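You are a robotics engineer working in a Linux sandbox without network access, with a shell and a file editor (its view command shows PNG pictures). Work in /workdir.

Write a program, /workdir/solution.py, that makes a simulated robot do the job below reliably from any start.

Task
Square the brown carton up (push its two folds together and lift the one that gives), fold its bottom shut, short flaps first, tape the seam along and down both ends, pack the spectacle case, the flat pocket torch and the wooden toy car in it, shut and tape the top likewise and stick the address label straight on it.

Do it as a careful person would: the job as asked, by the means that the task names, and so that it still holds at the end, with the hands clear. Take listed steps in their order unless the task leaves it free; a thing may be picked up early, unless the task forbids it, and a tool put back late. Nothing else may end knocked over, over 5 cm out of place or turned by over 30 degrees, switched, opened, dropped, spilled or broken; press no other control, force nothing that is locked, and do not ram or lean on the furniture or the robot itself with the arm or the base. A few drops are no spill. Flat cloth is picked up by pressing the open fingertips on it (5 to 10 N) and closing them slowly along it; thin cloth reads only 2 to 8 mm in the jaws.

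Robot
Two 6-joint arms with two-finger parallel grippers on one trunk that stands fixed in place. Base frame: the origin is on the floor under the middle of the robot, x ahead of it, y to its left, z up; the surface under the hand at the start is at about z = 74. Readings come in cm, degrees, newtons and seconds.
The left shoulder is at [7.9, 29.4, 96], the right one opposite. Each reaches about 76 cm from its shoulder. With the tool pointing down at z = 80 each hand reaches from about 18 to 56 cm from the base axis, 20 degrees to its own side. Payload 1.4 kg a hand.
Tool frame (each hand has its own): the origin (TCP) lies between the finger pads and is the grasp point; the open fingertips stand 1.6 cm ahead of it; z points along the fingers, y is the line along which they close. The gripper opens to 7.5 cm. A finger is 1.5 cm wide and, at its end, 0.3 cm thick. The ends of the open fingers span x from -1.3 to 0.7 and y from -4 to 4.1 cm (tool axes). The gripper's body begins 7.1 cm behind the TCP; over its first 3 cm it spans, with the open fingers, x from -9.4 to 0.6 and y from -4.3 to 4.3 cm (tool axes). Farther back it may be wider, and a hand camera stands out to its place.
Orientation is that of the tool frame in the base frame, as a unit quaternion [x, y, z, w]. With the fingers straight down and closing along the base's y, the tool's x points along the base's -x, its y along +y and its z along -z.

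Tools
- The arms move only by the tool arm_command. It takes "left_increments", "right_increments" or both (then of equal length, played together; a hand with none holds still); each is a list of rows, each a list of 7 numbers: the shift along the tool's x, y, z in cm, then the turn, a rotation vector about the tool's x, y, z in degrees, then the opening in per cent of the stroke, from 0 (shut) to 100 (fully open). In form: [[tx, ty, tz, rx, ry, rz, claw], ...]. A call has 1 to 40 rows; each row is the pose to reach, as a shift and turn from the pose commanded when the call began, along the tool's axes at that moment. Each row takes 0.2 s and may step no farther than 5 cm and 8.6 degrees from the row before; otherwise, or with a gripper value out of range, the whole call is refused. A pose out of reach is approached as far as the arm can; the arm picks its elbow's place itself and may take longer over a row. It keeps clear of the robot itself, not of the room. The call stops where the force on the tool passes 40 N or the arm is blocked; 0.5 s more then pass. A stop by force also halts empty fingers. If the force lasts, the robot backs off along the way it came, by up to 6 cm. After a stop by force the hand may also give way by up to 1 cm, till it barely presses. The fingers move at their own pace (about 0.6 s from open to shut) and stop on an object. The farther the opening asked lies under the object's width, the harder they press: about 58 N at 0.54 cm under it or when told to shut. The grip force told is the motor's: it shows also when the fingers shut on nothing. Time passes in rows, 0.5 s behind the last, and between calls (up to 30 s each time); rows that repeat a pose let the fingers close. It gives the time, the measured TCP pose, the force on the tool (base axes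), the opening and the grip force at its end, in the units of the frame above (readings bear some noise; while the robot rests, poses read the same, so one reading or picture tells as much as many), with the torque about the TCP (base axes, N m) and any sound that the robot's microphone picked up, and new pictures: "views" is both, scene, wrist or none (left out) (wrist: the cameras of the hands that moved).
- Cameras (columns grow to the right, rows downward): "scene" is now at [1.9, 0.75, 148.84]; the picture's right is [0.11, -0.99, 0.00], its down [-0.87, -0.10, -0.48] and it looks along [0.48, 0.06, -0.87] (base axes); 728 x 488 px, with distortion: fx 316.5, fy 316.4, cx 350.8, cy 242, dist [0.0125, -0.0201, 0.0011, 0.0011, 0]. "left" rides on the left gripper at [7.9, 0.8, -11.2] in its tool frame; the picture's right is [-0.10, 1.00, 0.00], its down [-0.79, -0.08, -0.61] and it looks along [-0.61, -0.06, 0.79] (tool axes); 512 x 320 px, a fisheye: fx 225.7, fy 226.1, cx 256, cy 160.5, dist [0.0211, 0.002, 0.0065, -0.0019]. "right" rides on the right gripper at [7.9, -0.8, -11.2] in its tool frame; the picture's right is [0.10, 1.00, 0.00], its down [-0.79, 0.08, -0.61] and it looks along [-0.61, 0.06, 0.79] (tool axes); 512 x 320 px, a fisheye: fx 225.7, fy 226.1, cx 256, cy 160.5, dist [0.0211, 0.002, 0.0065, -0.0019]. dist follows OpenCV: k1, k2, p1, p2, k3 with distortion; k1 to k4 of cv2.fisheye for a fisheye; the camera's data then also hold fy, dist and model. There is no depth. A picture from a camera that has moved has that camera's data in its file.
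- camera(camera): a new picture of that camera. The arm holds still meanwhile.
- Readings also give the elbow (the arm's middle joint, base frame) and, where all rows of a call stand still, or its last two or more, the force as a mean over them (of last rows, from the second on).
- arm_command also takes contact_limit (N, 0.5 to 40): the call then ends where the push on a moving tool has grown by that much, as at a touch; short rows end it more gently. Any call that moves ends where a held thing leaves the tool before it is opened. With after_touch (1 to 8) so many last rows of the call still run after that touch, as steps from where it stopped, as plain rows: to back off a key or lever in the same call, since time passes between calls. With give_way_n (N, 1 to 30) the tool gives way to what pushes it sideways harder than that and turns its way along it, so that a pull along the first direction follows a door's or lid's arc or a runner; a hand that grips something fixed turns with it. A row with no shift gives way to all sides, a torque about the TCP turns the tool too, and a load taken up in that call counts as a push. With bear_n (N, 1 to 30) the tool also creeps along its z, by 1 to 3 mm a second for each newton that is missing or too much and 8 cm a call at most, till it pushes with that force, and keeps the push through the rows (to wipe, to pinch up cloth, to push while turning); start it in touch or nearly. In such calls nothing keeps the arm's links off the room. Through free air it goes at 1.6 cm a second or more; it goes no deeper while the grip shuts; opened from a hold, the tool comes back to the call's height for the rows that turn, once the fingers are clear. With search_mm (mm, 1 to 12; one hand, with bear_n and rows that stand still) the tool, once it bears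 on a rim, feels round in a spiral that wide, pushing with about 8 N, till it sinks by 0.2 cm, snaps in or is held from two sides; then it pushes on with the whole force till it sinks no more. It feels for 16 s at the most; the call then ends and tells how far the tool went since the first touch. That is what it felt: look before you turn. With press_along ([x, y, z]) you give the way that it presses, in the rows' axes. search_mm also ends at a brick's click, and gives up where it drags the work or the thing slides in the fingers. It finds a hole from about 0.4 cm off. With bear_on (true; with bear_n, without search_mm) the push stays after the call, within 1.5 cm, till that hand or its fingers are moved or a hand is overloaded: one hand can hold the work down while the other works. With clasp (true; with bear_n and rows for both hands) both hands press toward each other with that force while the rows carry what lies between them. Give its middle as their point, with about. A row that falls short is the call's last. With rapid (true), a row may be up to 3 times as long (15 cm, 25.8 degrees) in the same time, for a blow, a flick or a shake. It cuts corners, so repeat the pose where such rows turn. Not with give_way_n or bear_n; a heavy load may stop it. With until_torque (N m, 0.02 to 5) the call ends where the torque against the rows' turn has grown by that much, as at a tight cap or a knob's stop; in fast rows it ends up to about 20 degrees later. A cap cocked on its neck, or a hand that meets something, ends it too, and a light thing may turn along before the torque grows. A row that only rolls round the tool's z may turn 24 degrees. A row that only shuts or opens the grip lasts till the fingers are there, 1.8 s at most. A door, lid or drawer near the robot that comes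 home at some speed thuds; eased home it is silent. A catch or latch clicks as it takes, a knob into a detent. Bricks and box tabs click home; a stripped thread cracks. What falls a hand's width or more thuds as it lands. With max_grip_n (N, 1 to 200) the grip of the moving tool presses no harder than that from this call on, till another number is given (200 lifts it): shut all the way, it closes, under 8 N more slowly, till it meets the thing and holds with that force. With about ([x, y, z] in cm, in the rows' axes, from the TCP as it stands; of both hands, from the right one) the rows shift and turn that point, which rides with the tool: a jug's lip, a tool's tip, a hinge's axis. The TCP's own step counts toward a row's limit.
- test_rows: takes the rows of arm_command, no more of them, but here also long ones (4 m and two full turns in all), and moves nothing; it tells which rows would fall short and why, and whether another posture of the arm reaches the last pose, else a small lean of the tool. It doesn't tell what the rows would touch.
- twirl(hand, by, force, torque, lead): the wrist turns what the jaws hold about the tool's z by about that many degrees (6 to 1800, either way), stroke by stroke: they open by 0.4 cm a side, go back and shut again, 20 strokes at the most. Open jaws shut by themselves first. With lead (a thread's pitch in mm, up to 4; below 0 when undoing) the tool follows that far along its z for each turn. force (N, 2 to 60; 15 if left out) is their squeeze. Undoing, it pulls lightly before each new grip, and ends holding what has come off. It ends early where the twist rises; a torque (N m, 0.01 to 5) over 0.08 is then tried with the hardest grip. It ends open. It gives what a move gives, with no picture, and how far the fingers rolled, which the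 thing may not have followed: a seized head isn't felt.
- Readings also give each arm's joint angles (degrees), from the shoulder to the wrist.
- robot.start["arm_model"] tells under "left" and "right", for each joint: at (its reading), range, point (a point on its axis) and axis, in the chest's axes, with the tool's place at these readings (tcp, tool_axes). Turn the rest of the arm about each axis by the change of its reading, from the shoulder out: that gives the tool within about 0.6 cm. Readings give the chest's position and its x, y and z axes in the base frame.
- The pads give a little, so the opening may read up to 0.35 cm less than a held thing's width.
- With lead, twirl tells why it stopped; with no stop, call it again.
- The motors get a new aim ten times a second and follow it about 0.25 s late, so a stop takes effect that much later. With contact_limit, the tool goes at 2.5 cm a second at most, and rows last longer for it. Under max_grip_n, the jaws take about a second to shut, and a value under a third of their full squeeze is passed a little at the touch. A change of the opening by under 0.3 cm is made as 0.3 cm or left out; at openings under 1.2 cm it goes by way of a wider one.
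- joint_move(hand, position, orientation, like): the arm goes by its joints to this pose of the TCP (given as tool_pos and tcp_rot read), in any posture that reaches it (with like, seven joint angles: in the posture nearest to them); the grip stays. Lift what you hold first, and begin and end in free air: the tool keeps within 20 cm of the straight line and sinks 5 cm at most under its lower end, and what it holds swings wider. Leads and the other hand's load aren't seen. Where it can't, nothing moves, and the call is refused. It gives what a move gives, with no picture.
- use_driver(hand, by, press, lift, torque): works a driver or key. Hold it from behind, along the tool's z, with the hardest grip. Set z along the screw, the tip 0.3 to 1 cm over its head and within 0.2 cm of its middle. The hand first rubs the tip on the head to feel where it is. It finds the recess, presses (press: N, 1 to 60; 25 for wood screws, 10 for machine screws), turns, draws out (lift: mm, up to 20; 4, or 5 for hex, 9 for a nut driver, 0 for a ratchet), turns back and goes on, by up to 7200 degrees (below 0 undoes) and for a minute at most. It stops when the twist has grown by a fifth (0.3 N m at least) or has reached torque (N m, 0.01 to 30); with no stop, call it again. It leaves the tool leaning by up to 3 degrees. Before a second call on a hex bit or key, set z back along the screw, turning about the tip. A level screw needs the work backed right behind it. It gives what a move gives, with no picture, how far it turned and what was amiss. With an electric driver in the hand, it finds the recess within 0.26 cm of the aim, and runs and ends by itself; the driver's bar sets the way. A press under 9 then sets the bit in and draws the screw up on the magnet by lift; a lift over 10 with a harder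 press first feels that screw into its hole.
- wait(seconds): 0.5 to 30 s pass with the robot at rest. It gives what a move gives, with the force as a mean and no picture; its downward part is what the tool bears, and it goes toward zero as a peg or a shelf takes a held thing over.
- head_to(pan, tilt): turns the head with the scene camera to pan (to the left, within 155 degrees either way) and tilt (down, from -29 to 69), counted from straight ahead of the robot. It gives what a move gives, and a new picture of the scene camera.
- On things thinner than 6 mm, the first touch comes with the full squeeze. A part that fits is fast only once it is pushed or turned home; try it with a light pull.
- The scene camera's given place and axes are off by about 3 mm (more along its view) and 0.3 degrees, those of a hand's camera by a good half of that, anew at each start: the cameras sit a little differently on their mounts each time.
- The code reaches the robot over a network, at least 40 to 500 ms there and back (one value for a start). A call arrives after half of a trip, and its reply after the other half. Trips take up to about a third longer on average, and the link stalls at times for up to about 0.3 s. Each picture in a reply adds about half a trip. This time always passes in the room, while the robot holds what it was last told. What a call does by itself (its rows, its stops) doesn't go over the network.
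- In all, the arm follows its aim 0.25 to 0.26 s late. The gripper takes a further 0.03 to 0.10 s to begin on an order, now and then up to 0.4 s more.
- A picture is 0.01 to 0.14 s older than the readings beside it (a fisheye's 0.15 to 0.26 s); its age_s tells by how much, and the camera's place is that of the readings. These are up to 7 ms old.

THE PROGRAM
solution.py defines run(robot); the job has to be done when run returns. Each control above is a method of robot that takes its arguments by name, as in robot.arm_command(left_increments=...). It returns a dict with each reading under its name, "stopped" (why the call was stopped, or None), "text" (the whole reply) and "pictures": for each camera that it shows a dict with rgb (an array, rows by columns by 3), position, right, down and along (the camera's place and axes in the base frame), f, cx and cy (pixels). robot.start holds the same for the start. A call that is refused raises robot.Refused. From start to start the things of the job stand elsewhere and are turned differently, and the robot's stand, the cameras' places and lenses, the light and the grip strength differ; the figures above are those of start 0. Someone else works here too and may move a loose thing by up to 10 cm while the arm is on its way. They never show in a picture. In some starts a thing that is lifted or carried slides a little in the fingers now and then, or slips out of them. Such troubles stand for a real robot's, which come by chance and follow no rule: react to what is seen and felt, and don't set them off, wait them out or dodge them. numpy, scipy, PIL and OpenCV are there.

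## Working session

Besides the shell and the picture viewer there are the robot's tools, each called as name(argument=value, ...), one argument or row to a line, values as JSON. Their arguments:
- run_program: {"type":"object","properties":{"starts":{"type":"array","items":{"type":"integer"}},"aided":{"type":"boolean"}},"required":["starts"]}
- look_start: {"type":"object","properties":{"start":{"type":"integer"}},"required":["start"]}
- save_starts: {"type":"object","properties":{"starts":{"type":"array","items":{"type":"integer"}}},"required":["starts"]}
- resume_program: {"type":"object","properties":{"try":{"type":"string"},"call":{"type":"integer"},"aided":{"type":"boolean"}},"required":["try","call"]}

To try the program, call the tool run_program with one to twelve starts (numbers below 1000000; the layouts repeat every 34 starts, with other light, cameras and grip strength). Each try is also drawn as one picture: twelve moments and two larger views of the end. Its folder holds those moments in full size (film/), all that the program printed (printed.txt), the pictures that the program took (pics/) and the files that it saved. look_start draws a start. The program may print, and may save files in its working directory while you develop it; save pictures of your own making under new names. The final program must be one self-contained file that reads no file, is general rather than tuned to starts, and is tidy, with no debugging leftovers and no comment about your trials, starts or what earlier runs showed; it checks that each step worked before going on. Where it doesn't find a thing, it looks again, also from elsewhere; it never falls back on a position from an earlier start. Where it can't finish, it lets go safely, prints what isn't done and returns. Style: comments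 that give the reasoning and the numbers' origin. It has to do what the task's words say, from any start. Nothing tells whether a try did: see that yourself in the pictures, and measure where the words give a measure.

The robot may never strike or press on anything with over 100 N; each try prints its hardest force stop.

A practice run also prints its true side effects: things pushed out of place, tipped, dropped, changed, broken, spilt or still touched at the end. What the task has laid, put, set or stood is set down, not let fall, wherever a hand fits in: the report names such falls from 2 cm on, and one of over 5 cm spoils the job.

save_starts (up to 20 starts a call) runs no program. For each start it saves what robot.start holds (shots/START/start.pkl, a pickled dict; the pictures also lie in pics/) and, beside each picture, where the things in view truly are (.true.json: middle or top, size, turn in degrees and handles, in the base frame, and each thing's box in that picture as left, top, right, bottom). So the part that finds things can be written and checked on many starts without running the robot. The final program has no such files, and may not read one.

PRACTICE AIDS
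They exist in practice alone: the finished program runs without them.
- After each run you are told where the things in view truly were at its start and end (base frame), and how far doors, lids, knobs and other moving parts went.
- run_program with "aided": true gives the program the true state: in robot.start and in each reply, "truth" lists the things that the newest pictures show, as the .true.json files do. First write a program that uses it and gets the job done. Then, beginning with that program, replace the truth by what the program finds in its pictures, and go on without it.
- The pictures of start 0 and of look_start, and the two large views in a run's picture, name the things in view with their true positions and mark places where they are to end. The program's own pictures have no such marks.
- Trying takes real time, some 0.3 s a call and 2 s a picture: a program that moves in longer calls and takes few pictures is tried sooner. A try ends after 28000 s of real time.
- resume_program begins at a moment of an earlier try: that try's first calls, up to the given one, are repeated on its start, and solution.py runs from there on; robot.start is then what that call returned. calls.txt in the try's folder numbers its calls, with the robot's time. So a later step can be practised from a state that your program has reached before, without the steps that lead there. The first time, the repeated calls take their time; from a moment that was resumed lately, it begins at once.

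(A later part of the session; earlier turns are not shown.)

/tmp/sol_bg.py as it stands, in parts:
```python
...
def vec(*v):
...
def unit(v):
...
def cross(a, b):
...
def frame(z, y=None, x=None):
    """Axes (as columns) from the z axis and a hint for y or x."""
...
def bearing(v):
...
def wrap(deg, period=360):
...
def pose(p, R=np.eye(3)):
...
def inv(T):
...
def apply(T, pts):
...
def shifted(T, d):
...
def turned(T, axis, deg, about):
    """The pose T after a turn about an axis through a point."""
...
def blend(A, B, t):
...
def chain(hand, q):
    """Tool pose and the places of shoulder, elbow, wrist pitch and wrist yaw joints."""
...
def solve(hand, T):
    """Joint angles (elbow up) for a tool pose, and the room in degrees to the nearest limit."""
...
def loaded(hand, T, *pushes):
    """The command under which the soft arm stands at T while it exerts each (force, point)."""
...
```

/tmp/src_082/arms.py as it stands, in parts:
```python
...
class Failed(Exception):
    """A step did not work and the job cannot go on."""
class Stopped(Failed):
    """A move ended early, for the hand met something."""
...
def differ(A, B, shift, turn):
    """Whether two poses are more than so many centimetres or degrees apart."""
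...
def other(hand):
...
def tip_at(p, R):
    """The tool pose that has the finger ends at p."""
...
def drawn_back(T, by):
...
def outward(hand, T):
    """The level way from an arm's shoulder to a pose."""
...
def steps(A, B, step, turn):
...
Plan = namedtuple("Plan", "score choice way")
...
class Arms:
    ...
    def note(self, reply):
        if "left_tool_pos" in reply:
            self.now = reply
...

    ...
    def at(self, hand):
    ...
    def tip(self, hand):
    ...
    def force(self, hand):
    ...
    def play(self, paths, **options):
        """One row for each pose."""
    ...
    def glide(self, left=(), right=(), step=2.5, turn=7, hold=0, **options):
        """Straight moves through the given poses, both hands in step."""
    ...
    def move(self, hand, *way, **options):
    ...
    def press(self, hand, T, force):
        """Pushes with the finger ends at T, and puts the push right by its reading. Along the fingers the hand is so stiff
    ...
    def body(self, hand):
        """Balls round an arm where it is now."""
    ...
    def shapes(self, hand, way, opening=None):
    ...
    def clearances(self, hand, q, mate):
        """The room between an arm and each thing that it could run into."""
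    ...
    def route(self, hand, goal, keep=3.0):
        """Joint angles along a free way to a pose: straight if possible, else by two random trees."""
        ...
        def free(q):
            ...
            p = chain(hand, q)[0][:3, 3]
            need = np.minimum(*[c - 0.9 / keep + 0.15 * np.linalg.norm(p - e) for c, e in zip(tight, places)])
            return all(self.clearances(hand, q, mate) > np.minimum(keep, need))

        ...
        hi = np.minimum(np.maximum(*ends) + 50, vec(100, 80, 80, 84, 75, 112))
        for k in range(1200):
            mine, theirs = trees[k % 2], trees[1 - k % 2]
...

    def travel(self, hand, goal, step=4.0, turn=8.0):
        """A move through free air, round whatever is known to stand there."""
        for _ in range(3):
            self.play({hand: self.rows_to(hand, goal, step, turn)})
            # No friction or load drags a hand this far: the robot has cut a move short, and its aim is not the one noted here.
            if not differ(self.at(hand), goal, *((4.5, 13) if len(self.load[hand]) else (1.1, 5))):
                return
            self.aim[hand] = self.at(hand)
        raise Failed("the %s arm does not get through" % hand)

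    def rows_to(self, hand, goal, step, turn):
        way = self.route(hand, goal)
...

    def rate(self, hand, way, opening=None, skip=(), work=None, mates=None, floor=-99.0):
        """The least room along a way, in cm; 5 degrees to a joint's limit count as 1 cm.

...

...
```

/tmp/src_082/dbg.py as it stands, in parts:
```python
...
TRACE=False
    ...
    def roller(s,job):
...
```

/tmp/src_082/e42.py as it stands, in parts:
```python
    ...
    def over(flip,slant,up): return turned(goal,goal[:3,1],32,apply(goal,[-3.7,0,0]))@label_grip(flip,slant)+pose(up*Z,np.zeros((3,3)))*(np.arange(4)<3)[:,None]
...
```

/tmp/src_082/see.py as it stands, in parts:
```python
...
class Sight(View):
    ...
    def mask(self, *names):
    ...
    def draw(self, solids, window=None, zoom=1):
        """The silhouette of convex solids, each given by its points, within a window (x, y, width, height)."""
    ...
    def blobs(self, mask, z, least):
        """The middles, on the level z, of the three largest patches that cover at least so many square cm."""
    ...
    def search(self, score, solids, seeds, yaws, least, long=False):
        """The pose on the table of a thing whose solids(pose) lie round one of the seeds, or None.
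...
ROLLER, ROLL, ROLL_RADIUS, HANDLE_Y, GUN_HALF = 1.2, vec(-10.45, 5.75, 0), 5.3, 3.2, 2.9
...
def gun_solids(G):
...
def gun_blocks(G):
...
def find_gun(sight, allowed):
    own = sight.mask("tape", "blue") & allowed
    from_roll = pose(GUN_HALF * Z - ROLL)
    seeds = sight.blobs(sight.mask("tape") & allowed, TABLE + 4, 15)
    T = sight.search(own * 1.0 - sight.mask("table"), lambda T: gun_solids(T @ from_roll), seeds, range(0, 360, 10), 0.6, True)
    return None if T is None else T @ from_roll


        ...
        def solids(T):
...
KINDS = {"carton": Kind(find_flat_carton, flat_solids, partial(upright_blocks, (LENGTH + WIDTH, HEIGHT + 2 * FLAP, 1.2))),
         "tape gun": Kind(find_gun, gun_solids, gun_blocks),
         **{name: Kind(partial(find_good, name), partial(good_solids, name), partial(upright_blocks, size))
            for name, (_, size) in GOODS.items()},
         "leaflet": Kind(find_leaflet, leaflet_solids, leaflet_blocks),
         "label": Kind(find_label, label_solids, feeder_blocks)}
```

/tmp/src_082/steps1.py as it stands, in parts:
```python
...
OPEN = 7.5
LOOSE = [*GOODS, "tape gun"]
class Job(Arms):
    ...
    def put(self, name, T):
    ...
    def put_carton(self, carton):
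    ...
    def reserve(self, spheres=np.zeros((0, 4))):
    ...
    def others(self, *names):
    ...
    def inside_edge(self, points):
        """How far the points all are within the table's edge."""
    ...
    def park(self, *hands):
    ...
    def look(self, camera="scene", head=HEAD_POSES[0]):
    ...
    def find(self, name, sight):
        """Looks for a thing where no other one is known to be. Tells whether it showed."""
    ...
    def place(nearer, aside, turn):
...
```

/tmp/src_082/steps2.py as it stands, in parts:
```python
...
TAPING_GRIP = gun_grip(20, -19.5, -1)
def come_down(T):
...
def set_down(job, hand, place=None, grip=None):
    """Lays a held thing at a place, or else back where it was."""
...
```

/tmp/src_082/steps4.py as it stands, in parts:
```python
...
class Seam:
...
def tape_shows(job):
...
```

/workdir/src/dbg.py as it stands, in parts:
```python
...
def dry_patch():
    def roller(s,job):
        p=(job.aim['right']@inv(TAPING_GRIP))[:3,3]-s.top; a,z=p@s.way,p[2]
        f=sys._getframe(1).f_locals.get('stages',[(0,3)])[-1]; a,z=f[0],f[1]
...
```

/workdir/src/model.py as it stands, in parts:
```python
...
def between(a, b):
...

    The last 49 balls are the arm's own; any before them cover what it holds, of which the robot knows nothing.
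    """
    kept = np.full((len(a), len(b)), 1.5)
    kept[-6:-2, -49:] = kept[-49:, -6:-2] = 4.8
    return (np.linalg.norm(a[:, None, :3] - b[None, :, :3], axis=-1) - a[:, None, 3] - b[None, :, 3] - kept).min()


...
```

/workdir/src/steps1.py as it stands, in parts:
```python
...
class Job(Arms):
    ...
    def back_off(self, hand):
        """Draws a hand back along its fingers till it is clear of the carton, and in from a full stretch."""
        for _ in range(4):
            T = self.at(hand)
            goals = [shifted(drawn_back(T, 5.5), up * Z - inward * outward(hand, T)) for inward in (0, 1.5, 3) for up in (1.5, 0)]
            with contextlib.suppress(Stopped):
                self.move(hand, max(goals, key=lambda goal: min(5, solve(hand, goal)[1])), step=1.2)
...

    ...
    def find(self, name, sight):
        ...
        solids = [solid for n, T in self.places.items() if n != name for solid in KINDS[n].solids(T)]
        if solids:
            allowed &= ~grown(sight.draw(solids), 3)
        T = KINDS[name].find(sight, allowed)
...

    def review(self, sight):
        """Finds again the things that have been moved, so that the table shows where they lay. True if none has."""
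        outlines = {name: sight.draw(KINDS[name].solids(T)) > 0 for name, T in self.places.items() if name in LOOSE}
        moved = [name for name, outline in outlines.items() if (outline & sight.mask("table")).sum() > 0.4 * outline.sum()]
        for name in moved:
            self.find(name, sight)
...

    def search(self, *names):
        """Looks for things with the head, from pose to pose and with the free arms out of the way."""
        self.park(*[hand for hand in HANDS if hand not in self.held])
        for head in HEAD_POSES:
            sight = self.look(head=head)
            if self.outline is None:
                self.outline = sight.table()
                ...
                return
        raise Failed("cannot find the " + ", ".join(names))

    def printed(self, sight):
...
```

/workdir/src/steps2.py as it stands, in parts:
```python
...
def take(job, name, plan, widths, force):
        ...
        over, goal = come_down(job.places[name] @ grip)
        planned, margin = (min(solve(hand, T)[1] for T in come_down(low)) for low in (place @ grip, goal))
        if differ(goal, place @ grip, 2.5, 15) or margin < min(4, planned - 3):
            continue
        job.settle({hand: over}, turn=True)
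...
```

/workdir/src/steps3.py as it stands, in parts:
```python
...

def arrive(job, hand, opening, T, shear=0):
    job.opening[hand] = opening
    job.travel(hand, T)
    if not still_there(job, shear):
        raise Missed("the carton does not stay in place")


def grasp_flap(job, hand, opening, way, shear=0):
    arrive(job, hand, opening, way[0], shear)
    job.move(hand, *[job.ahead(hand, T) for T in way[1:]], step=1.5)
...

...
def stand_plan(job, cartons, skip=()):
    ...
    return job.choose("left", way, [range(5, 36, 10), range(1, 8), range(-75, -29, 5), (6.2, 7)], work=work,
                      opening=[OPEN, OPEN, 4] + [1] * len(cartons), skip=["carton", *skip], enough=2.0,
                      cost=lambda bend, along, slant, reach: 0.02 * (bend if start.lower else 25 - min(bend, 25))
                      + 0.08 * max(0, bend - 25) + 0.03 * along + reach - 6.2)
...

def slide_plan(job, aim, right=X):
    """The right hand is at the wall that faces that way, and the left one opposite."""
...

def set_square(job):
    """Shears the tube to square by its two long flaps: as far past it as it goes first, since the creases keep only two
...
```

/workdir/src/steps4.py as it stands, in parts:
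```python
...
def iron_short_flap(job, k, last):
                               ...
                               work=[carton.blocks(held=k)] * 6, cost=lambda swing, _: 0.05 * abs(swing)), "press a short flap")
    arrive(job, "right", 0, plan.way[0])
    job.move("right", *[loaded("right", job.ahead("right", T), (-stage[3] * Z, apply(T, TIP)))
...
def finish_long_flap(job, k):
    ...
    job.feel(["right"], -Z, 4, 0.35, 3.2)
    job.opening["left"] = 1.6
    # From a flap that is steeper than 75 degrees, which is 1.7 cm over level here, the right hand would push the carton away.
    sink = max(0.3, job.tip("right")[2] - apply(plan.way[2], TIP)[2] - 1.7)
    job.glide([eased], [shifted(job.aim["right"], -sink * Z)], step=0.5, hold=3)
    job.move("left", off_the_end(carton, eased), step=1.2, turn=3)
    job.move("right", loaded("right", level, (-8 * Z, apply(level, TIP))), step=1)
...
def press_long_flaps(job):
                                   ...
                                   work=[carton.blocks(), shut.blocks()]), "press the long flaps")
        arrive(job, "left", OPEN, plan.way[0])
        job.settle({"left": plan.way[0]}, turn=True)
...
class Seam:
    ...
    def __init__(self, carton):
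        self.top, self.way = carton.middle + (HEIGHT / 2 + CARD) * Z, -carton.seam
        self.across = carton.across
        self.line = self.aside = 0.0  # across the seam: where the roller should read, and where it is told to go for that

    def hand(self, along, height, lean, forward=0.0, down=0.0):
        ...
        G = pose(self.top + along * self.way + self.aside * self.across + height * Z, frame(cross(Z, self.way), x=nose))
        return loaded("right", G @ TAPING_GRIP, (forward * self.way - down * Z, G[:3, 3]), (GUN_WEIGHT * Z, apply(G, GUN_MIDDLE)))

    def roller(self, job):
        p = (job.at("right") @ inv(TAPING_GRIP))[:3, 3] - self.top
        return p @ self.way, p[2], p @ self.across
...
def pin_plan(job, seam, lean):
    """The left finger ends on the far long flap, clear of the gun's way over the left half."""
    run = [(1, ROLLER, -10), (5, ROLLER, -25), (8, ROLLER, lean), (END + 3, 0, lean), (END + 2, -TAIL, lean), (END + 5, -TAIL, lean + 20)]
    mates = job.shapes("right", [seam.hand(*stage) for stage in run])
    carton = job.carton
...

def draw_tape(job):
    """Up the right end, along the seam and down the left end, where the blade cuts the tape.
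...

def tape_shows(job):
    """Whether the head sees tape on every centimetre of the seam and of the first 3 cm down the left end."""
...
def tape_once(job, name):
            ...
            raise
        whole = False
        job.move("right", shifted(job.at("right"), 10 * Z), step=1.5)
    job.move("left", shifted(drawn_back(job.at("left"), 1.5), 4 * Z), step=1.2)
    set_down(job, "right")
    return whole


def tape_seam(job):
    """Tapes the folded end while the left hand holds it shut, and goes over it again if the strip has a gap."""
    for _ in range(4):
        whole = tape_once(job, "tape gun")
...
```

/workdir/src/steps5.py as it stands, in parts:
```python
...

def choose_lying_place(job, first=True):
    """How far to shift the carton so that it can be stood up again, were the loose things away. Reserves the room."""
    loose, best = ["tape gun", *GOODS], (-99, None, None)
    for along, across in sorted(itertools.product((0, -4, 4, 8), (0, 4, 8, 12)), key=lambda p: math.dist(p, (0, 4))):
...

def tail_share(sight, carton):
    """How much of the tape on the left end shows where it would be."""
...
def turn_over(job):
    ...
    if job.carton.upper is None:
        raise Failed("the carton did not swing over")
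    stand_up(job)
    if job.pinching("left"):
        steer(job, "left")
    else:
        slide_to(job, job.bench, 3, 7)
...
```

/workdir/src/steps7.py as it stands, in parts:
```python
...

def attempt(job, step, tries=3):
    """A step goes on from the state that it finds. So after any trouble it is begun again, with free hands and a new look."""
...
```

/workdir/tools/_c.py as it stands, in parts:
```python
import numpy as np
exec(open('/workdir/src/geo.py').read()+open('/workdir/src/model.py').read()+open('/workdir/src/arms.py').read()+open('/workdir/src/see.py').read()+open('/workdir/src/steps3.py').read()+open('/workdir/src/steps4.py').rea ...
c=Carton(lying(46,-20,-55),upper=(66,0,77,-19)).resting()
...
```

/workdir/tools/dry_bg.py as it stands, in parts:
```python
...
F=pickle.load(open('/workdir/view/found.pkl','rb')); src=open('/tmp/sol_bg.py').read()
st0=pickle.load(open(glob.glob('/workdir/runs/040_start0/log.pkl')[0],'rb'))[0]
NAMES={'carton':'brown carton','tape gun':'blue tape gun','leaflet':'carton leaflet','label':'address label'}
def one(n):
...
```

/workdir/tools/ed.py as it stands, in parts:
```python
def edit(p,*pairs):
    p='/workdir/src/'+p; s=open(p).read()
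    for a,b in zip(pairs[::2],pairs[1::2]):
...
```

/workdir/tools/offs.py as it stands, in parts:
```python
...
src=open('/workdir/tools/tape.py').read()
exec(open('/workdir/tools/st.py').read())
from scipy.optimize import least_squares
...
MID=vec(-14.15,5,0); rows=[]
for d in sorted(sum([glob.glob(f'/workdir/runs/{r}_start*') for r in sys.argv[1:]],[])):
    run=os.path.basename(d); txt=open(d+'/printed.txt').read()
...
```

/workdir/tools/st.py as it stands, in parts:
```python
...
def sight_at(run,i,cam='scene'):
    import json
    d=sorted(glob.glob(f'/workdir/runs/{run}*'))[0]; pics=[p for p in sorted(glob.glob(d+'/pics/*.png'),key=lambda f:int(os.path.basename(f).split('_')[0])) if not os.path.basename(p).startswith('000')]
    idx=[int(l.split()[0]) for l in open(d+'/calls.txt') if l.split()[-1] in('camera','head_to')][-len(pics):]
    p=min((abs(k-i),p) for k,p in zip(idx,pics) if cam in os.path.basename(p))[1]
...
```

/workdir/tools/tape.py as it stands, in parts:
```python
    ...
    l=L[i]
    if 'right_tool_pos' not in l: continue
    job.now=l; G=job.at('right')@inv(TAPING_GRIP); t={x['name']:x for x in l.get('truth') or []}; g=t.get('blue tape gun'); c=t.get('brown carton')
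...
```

```bash
cd /workdir && cat > /tmp/e.py <<'E'
exec(open('/workdir/tools/ed.py').read())
# --- model
edit('model.py','''    The last 49 balls are the arm's own; any before them cover what it holds, of which the robot knows nothing.
    """
    kept = np.full((len(a), len(b)), 1.5)
''','''    The last 49 balls are the arm's own; any before them cover what it holds, of which the robot knows nothing.
    """
    kept = np.full((len(a), len(b)), 1.5)
    kept[-6:-2] = kept[:, -6:-2] = 3.3
''')
# --- arms
edit('arms.py','''            need = np.minimum(*[c - 0.9 / keep + 0.15 * np.linalg.norm(p - e) for c, e in zip(tight, places)])
''','''            need = np.minimum(*[c - 1 / keep + 0.09 * keep * np.linalg.norm(p - e) for c, e in zip(tight, places)])
''','for k in range(1200):','for k in range(int(1200 / keep)):',
'''            if not differ(self.at(hand), goal, *((4.5, 13) if len(self.load[hand]) else (1.1, 5))):
                return
            self.aim[hand] = self.at(hand)
''','''            shift, turn, force = (4.5, 13, 12) if len(self.load[hand]) else (1.1, 5, 7)
            if not differ(self.at(hand), goal, shift, turn):
                return
            if np.linalg.norm(self.force(hand)) > force:
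                self.move(hand, *rows[:-6:-1])
                raise Stopped("the %s hand has met something on its way" % hand)
            self.aim[hand] = self.at(hand)
''','''            self.play({hand: self.rows_to(hand, goal, step, turn)})
            # No friction or load drags a hand this far: the robot has cut a move short, and its aim is not the one noted here.
''','''            rows = self.rows_to(hand, goal, pace)
            self.play({hand: rows})
            # No friction or load drags a hand this far. If nothing holds it back, the robot has cut an earlier move short,
            # and its aim is not the one noted here.
''','def travel(self, hand, goal, step=4.0, turn=8.0):','def travel(self, hand, goal, pace=1.0):')
swap('arms.py','    def rows_to(','    def rate(','''    def rows_to(self, hand, goal, pace):
        """At full pace a row is 4 cm or 8 degrees. The arm then trails by 5 cm and cuts corners, so it slows down where it
        has less room than that."""
        way, mate = self.route(hand, goal), self.body(other(hand))
        angles = np.vstack([np.linspace(a, b, int(np.abs(b - a).max() * 1.5) + 2)[1:] for a, b in zip(way, way[1:])])
        fine = [chain(hand, q)[0] for q in angles[:-1]] + [goal]
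        paces = np.repeat([np.clip(self.clearances(hand, q, mate).min() / 5, 0.45, pace) for q in angles[::5]], 5)
        rows, last = [], self.aim[hand]
        for T, after, limits in zip(fine, fine[1:] + [None], np.outer(paces, (4, 8))):
            if after is None or steps(last, after, *limits) > 1:
                n = steps(last, T, *limits)
                rows += [blend(last, T, (k + 1) / n) for k in range(n)]
                last = T
        return rows

''')
import re
for f in ('steps2.py','steps4.py','steps5.py','steps6.py'):
    p='/workdir/src/'+f; s=open(p).read()
    s=re.sub(r'(job\.travel\(.*), step=3, turn=6\)',r'\1, 0.75)',s); s=re.sub(r'(job\.travel\(.*), step=2.5, turn=5\)',r'\1, 0.6)',s); open(p,'w').write(s)
# --- seeing the gun
edit('see.py','''    own = sight.mask("tape", "blue") & allowed
    from_roll = pose(GUN_HALF * Z - ROLL)
    seeds = sight.blobs(sight.mask("tape") & allowed, TABLE + 4, 15)
    T = sight.search(own * 1.0 - sight.mask("table"), lambda T: gun_solids(T @ from_roll), seeds, range(0, 360, 10), 0.6, True)
    return None if T is None else T @ from_roll
''','''    """A strip of tape has the roll's colour too, so the blue handle has to show."""
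    score, from_roll = (sight.mask("tape", "blue") & allowed) * 1.0 - sight.mask("table"), pose(GUN_HALF * Z - ROLL)
    for seed in sight.blobs(sight.mask("tape") & allowed, TABLE + 4, 15):
        T = sight.search(score, lambda T: gun_solids(T @ from_roll), [seed], range(0, 360, 10), 0.6, True)
        handle = None if T is None else sight.draw(gun_solids(T @ from_roll)[1:]) > 0
        if T is not None and (handle & sight.mask("blue")).sum() >= 0.2 * handle.sum():
            return T @ from_roll
    return None
''')
edit('steps1.py','''        if solids:
            allowed &=''','''        if name == "tape gun" and self.walls:
            solids += self.carton.panels()
        if solids:
            allowed &=''','''    def review(self, sight):
        """Finds again the things that have been moved, so that the table shows where they lay. True if none has."""
        outlines = {name: sight.draw(KINDS[name].solids(T)) > 0 for name, T in self.places.items() if name in LOOSE}
        moved = [name for name, outline in outlines.items() if (outline & sight.mask("table")).sum() > 0.4 * outline.sum()]
''','''    def gone(self, name, sight):
        """Whether the table shows where a thing lay."""
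        outline = sight.draw(KINDS[name].solids(self.places[name])) > 0
        return (outline & sight.mask("table")).sum() > 0.4 * outline.sum()

    def review(self, sight):
        """Finds again the things that have been moved. True if none has."""
        moved = [name for name in LOOSE if name in self.places and self.gone(name, sight)]
''','''        """Looks for things with the head, from pose to pose and with the free arms out of the way."""
''','''        """Looks for things with the head, from pose to pose and with the free arms out of the way.

        What is hidden where it was last seen is taken to be there still; a hand looks for itself before it takes it.
        """
''','''        raise Failed("cannot find the " + ", ".join(names))
''','''        sight = self.look()
        names = [name for name in names if name not in LOOSE or name not in self.places or self.gone(name, sight)]
        if names:
            raise Failed("cannot find the " + ", ".join(names))
''','''            goals = [shifted(drawn_back(T, 5.5), up * Z - inward * outward(hand, T)) for inward in (0, 1.5, 3) for up in (1.5, 0)]
''','''            out = outward(hand, T)
            goals = [shifted(turned(drawn_back(T, 5.5), cross(Z, out), tilt, apply(T, -4 * Z)), up * Z - inward * out)
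                     for tilt in (0, 12, -12) for inward in (0, 1.5, 3) for up in (1.5, 0)]
''','''till it is clear of the carton, and in from a full stretch."""''','''till it is clear of the carton, and away from the arm's limits."""''')
edit('steps2.py','''        planned, margin = (min(solve(hand, T)[1] for T in come_down(low)) for low in (place @ grip, goal))
        if differ(goal, place @ grip, 2.5, 15) or margin < min(4, planned - 3):
''','''        planned, score = (job.rate(hand, come_down(low), OPEN, list(job.blocks)) for low in (place @ grip, goal))
        if differ(goal, place @ grip, 2.5, 15) or score < min(0.8, planned - 0.6):
''')
# --- arriving
edit('steps3.py','''def arrive(job, hand, opening, T, shear=0):
    job.opening[hand] = opening
    job.travel(hand, T)
    if not still_there(job, shear):
''','''def arrive(job, hand, opening, way, shear=0):
    """Brings a hand to the beginning of a way. The last centimetres are in line with it, as far as there is room, for the
    fingers' wide sides hang lower than their ends."""
    job.opening[hand] = opening
    back = unit(way[0][:3, 3] - way[1][:3, 3])
    rate = partial(job.rate, hand, opening=opening, skip=["carton"], work=[job.walls], mates=[job.body(other(hand))])
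    leads = [shifted(way[0], by * back) for by in (6, 4.5, 3, 1.5, 0)]
    job.travel(hand, next(T for T in leads if rate([T]) >= min(1.5, rate(leads[-1:]))))
    job.move(hand, way[0], step=2)
    if not still_there(job, shear):
''','arrive(job, hand, opening, way[0], shear)','arrive(job, hand, opening, way, shear)')
edit('steps4.py','arrive(job, "right", 0, plan.way[0])','arrive(job, "right", 0, plan.way)','arrive(job, "left", OPEN, plan.way[0])','arrive(job, "left", OPEN, plan.way)')
# --- sliding
swap('steps3.py','def slide_plan(','def set_square(','''def slide_plan(job, aim):
    """The hands take the carton by its ends, or by its long walls where it heads too far forward for that."""
    levels = [c.but(T=pose(c.middle, frame(Z, x=c.seam))) for c in (job.carton, aim)]

    def way(right, hand, *slope):
        out = OUTWARD[hand] * right
        T, there = [on_wall(level, out, 0 * Z, *slope) for level in levels]
        there = tip_at(apply(there, TIP), T[:3, :3])
        before, after = [3 * level.T[:3, :3] @ out for level in levels]
        return [shifted(T, before), T, there, shifted(there, after + 2 * Z)]

    best = Plan(-99.0, None, None)
    for right in (X, -Y) if aim.axis[2] > 0.5 else (X,):
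        if best.score < 0:
            plan = choose_clasp(job, partial(way, right), (0, 90, -90, 180), lambda pitch, inward, roll: 0.01 * (75 - inward),
                                work=[job.carton.blocks()] * 2 + [aim.blocks()] * 2, skip=["carton"])
            best = max(best, plan, key=lambda entry: entry.score)
    return best


def slide_to(job, place, shift, turn):
    """Slides the carton between two finger ends, unless it is within so many centimetres and degrees of the place.

    Where the hands cannot go all the way, a part of it brings the carton to where they can. It lines up with where the
    finger ends truly are, so a further try aims off by as much as the last one missed.
    """
    goal = aim = job.carton.but(T=place).resting()
    for _ in range(5):
        if not differ(job.carton.T, goal.T, shift, turn):
            return
        for share in (1, 0.6, 0.3):
            plan = slide_plan(job, aim.but(T=blend(job.carton.T, aim.T, share)))
            if plan.score > -1.5:
                break
        else:
            return
        if carry_clasped(job, plan.way, 9):
            job.put_carton(goal.but(T=blend(job.carton.T, goal.T, share)))
            missed = wrap(bearing(job.carton.seam) - bearing(see_again(job).seam))
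            aim = aim.moved(yaw=np.clip(missed, -8, 8) * (share == 1))


''')
edit('steps3.py','''                      opening=[OPEN, OPEN, 4] + [1] * len(cartons), skip=["carton", *skip], enough=2.0,
''','''                      opening=[OPEN, OPEN, 4] + [1] * len(cartons), skip=["carton", *skip], enough=2.0,
''')
# --- long flaps
edit('steps4.py','''    job.opening["left"] = 1.6
    # From a flap that is steeper than 75 degrees, which is 1.7 cm over level here, the right hand would push the carton away.
    sink = max(0.3, job.tip("right")[2] - apply(plan.way[2], TIP)[2] - 1.7)
    job.glide([eased], [shifted(job.aim["right"], -sink * Z)], step=0.5, hold=3)
''','''    # Should the press fail, the flap springs back as from a short bend.
    job.opening["left"], job.carton = 1.6, carton.folded(k, 38)
    # From a flap that is steeper than 75 degrees, which is 1.7 cm over level here, the right hand would push the carton away.
    # One that is so low may rest on the left finger and not yield at all.
    sink = max(-0.1, job.tip("right")[2] - apply(plan.way[2], TIP)[2] - 1.7)
    with contextlib.suppress(Stopped):
        job.glide([eased], [shifted(job.aim["right"], -sink * Z)], step=0.5, hold=3)
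''')
# --- taping
edit('steps4.py','''        self.across = carton.across
''','''        self.across, self.grip = carton.across, TAPING_GRIP
''','return loaded("right", G @ TAPING_GRIP, (forward','return loaded("right", G @ self.grip, (forward',
'p = (job.at("right") @ inv(TAPING_GRIP))[:3, 3] - self.top','p = (job.at("right") @ inv(self.grip))[:3, 3] - self.top',
'''    run = [(1, ROLLER, -10), (5, ROLLER, -25), (8, ROLLER, lean), (END + 3, 0, lean), (END + 2, -TAIL, lean), (END + 5, -TAIL, lean + 20)]
''','''    run = [(1, ROLLER, -10), (5, ROLLER, -25), (8, ROLLER, lean), (END + 2.5, ROLLER, lean), (END + 2, -TAIL, lean),
           (END + 5, -TAIL, lean + 20)]
''')
swap('steps4.py','def draw_tape(job):','def tape_shows(','''def begin_strip(job, seam):
    """Up the right end and along half of the seam.

    The head cannot see that end. This tells whether it sounded right there: tape rips where a strip begins and as it
    is laid, and it snaps where a strip ends.
    """
    go = partial(seam.go, job)
    job.travel("right", seam.hand(-10, ROLLER + 2.5, 4), 0.6)
    seam.centre(job, seam.roller(job)[1])
    go((-END - 4, ROLLER + 2, 0), (-END - 6, -1, 4), (-END - 6, -TAIL, 8), step=1.5)
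    since, middle = len(job.heard), seam.line
    # The wrist gives 1.4 cm a newton along the seam, so a push finds the wall wherever it exactly is.
    wall = go((-END, -TAIL, 8, 3), step=1, hold=2)[0]
    for push, aside in ((4.5, 0), (6, 0), (6, -0.8), (6, 0.8), (7, 0)):
        seam.line = middle + aside
        wall = go((wall, -TAIL, 8, push), hold=2)[0]
        go((wall, -TAIL + 1.8, 8, push), hold=1)
        whole = "rip" in job.heard[since:]
        if TRACE: print("   wall", len(LOG) - 1, push, aside, whole)
        if whole:
            break
        go((wall, -TAIL + 1.8, 8, 0), (wall, -TAIL, 8, 0), step=1)
    since = len(job.heard)
    go((wall, -2, 8, push))
    for height in np.arange(-1.6, 5.5, 0.4):
        if go((wall, height, 8, 4))[0] > wall + 1.5:
            break
    else:
        raise Stopped("the roller does not get over the carton's edge")
    # The strip ends if the roller goes on for more than about 3 cm round the edge without pressing.
    level = go((wall + 1.8, height, 8, 0, 5), hold=2)[1]
    level = go((wall + 4, level, 6, 0, 5))[1]
    seam.centre(job, ROLLER)
    level = go((-4, level, -3, 0, 5))[1]
    whole = whole and "snap" not in job.heard[since:]
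    level = go((1, level, -10, 0, 5))[1]
    # The gun lies up to 3 cm farther forward or back in the fingers than meant, which shows in the top's height.
    seam.grip = pose((ROLLER - level) * X) @ seam.grip
    job.load["right"] = filled(gun_blocks(inv(seam.grip)))
    return whole


def shift_hold(job, seam, lean):
    """Half the seam holds the flaps, so the left hand can make way."""
    pin = pin_plan(job, seam, lean).way[0]
    job.move("left", shifted(job.at("left"), 2 * Z + 2 * seam.way), shifted(job.at("left"), 5 * Z + 6 * seam.way))
    job.opening["left"] = 0
    job.travel("left", shifted(pin, 3 * Z))
    job.press("left", pin, -15 * Z)


def round_the_edge(job, seam, lean):
    """Rolls on till the roller sinks. Gives its reading along the seam there, and the one for the top's height."""
    go, level = partial(seam.go, job), ROLLER
    # The wrist's play changes with the lean, so the gun takes the lean for the end wall while it still feels the top.
    for along, tilt in ((4, -24), (6, -38), (7.5, lean), (8.7, lean)):
        level = go((along, level, tilt, 0, 5))[1]
    for along in np.arange(END - 3, END + 4.5, 0.8):
        end, height = go((along, level, lean, 0, 5.5), step=0.4)
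        if height < level - 1.1:
            return end, level - ROLLER
    raise Stopped("the roller does not get to the carton's edge")


def end_strip(job, seam, lean):
    """Along the rest of the seam and down the left end, where the blade cuts the tape as the gun is tilted up."""
    go = partial(seam.go, job)
    seam.centre(job, ROLLER)
    end, under = round_the_edge(job, seam, lean)
    seam.line = middle = seam.line - WALL_SWERVE
    # A roller that came back less than 1.2 cm under the top would ride up on the edge again. If it does, it comes lower.
    under -= max(0, go((end + 0.3, under - 1.2, lean))[1] - under + 1.2)
    end = go((end, under - 1.2, lean), (end - 2.5, under - 1.2, lean, -3), hold=2)[0]
    for push, aside in ((4, 0), (6, 0), (6, -0.9), (6, 0.9)):
        seam.line = middle + aside
        if go((end, under - 1.1, lean, -push - 0.5), hold=2)[1] > under + 0.5:
            if TRACE: print("   rides up", len(LOG) - 1)
            under -= 0.8
            go((end, under + 2, lean, 0, 4), (end + 1.5, under + 2, lean, 0, 4), (end + 1.5, under - 1.2, lean), hold=1)
            go((end, under - 1.2, lean, -3), hold=2)
        since = len(job.heard)
        go((end, under - TAIL + 0.2, lean, -push))
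        if TRACE: print("   end", len(LOG) - 1, push, aside, job.heard[since:])
        if "rip" in job.heard[since:] or aside > 0:
            break
        go((end, under - TAIL, lean), (end, under - 1.1, lean), step=1)
    since = len(job.heard)
    for tilt in range(lean + 8, lean + 27, 6):
        go((end, under - TAIL + 0.2, tilt, -3.5))
        if "snap" in job.heard[since:]:
            break
    go((end + 6, under - TAIL, tilt), (end + 6, 6, tilt / 2), step=1.5)


def draw_tape(job):
    """Lays one strip. On the left end the gun leans as far back as the wrist allows, which keeps the blade off the wall."""
    seam = Seam(job.carton)
    whole = begin_strip(job, seam)
    stages = [(8, ROLLER), (END, -1), (END, -TAIL)]
    lean = next((a for a in (-52, -49, -46) if all(solve("right", seam.hand(*s, a, -2.5))[1] > 3 for s in stages)), -44)
    shift_hold(job, seam, lean)
    end_strip(job, seam, lean)
    return whole


''')
edit('steps4.py','''        whole = False
        job.move("right", shifted(job.at("right"), 10 * Z), step=1.5)
    job.move("left", shifted(drawn_back(job.at("left"), 1.5), 4 * Z), step=1.2)
    set_down(job, "right")
''','''        whole = False
        along, height, _ = Seam(carton).roller(job)
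        if room(job.body("right"), job.blocks["carton"]) < 3:
            job.move("right", shifted(job.at("right"), 5 * Z + (-2 if along > 0 > height else 3) * carton.seam), step=1.5)
    if room(job.body("left"), job.blocks["carton"]) < 3:
        job.move("left", shifted(drawn_back(job.at("left"), 1.5), 4 * Z), step=1.2)
    if not whole:
        job.park("left")
    set_down(job, "right")
''')
# --- turning over
swap('steps5.py','def choose_lying_place(','def tail_share(','''def rising(job, carton, floor=-99.0):
    """How well a lying carton can be stood up, were the loose things away, and balls round what that sweeps over.
    The carton may come to lie a little nearer to the robot than meant, where the left wrist meets the right shoulder."""
    cartons = carton_way(job, carton, LOOSE)
    spheres = np.vstack([filled(c.blocks()) for c in cartons[:-1]])
    score = min(room(spheres, job.others("carton", *LOOSE) + TRUNK) - 0.5, job.inside_edge([carton.middle]) - 7)
    if score <= floor:
        return score, spheres
    plan = stand_plan(job, carton_way(job, carton.moved(-1.5 * X), LOOSE), LOOSE)
    return min(score, plan.score + 0.5), np.vstack([spheres, *job.shapes("left", plan.way or [], 0)])


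def choose_lying_place(job, first=True):
    """How far to shift the carton so that it can be stood up again. Reserves the room."""
    best = (-99, None, None)
    for along, across in sorted(itertools.product((0, -4, 4, 8), (0, 4, 6, 8, 12)), key=lambda p: math.dist(p, (0, 7.1))):
        shift = along * job.carton.seam + across * job.carton.across
        score, spheres = rising(job, laid_over(job.carton, shift), best[0])
        if score > best[0]:
            plan = clasp_plan(job, shift, LOOSE)
            if plan.score > best[0]:
                swept = [b for hand, way in plan.way.items() for b in job.shapes(hand, way, 0)]
                best = (min(score, plan.score), shift, np.vstack([spheres, *swept]))
        if best[0] > 0.6:
            break
    if best[0] < 0 and differ(job.carton.T, job.carton.but(T=job.bench).resting().T, 2, 5) and first:
        slide_to(job, job.bench, 2, 5)
        return choose_lying_place(job, False)
    if best[1] is None:
        raise Failed("found no place to turn the carton over")
    job.reserve(best[2])
    return best[1]


def lay_ready(job):
    """Slides the lying carton to where it can be stood up, if it has come to lie badly."""
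    best = (stand_plan(job, carton_way(job, job.carton)).score + 0.7, job.carton)
    for x, y in sorted(itertools.product(range(43, 53, 3), range(-28, -11, 4)), key=lambda p: math.dist(p, (48, -19))):
        if best[0] < 0.2:
            carton = job.carton.moved(vec(x, y, 0) - job.carton.middle * (1, 1, 0), -58 - bearing(job.carton.seam))
            if room(filled(carton.hull()), job.others("carton")) > 1:
                best = max(best, (rising(job, carton, best[0])[0], carton), key=lambda entry: entry[0])
    slide_to(job, best[1].T, 2, 7)


''')
edit('steps5.py','''        raise Failed("the carton did not swing over")
    stand_up(job)
''','''        raise Failed("the carton did not swing over")
    if job.carton.axis[2] < 0.5:
        lay_ready(job)
    stand_up(job)
''')
edit('steps7.py','def attempt(job, step, tries=3):','def attempt(job, step, tries=4):')
edit('dbg.py',"p=(job.aim['right']@inv(TAPING_GRIP))[:3,3]-s.top","p=(job.aim['right']@inv(s.grip))[:3,3]-s.top")
E
./py /tmp/e.py && ./build e40 >/dev/null && grep -n "travel(.*step=" src/steps*.py; cp solution.py /tmp/sol_bg.py; (LIM=0 nohup ./py tools/dry_bg.py -h > /tmp/dry_all.txt 2>&1 &) ; cat > tools/guntest.py <<'E'
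exec(open('/workdir/tools/st.py').read())
import json
rng=np.random.default_rng(0); n={}
for d in sorted(sum([glob.glob(f'/workdir/runs/{r}_start*') for r in sys.argv[1:]],[])):
    run=os.path.basename(d); L=pickle.load(open(d+'/log.pkl','rb'))
    pics=[p for p in sorted(glob.glob(d+'/pics/*.png'),key=lambda f:int(os.path.basename(f).split('_')[0])) if not os.path.basename(p).startswith('000')]
    idx=[int(l.split()[0]) for l in open(d+'/calls.txt') if l.split()[-1] in('camera','head_to')][-len(pics):]
    cand=[]
    for i,p in list(zip(idx,pics))[1:-1]:
        g={x['name']:x for x in L[i].get('truth') or []}.get('blue tape gun'); l=[l for l in L[:i+1] if 'left_tool_pos' in l][-1]
        if not g or g['centre'][2]>78: continue
        if 'right' in os.path.basename(p) and math.dist(l['right_tool_pos'][:2],g['centre'][:2])<16 and l['right_tool_pos'][2]<85: cand.append(('right',i,g))
        elif 'scene' in p and l['right_tool_pos'][0]<12 and l['left_tool_pos'][0]<12: cand.append(('scene',i,g))
    sc=[c for c in cand if c[0]=='scene']
    for cam,i,g in [c for c in cand if c[0]=='right'][:3]+sc[::max(1,len(sc)//4)]+sc[-1:]:
        job=load(run,i); s=sight_at(run,i,cam)
        if 'tape gun' not in job.places: continue
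        if cam=='right': job.put('tape gun',job.places['tape gun'])
        ok=job.find('tape gun',s); e=math.dist(apply(job.places['tape gun'],[-14.15,5,0])[:2],g['centre'][:2])
        key=(cam,'miss' if not ok else 'bad' if e>3 else 'ok'); n[key]=n.get(key,0)+1
        if key[1]!='ok': print(run,i,key,round(e,1))
print(n)
E
time ./py tools/guntest.py 082 081
```

```text
081_start57 90 ('right', 'miss') 2.4
082_start70 231 ('scene', 'miss') 0.7
082_start70 236 ('scene', 'miss') 0.7
082_start70 241 ('scene', 'miss') 0.7
082_start70 241 ('scene', 'miss') 0.7
{('right', 'ok'): 61, ('scene', 'ok'): 33, ('right', 'miss'): 1, ('scene', 'miss'): 4}
real	1m12.542s
user	0m36.230s
sys	0m0.618s
```

```bash
cd /workdir; ps aux | grep dry | head; cat /tmp/dry_all.txt | cut -c1-220 | tail -60
```

```text
agent    27073  0.0  0.0   4320  2648 ?        S    01:13   0:00 grep dry
```

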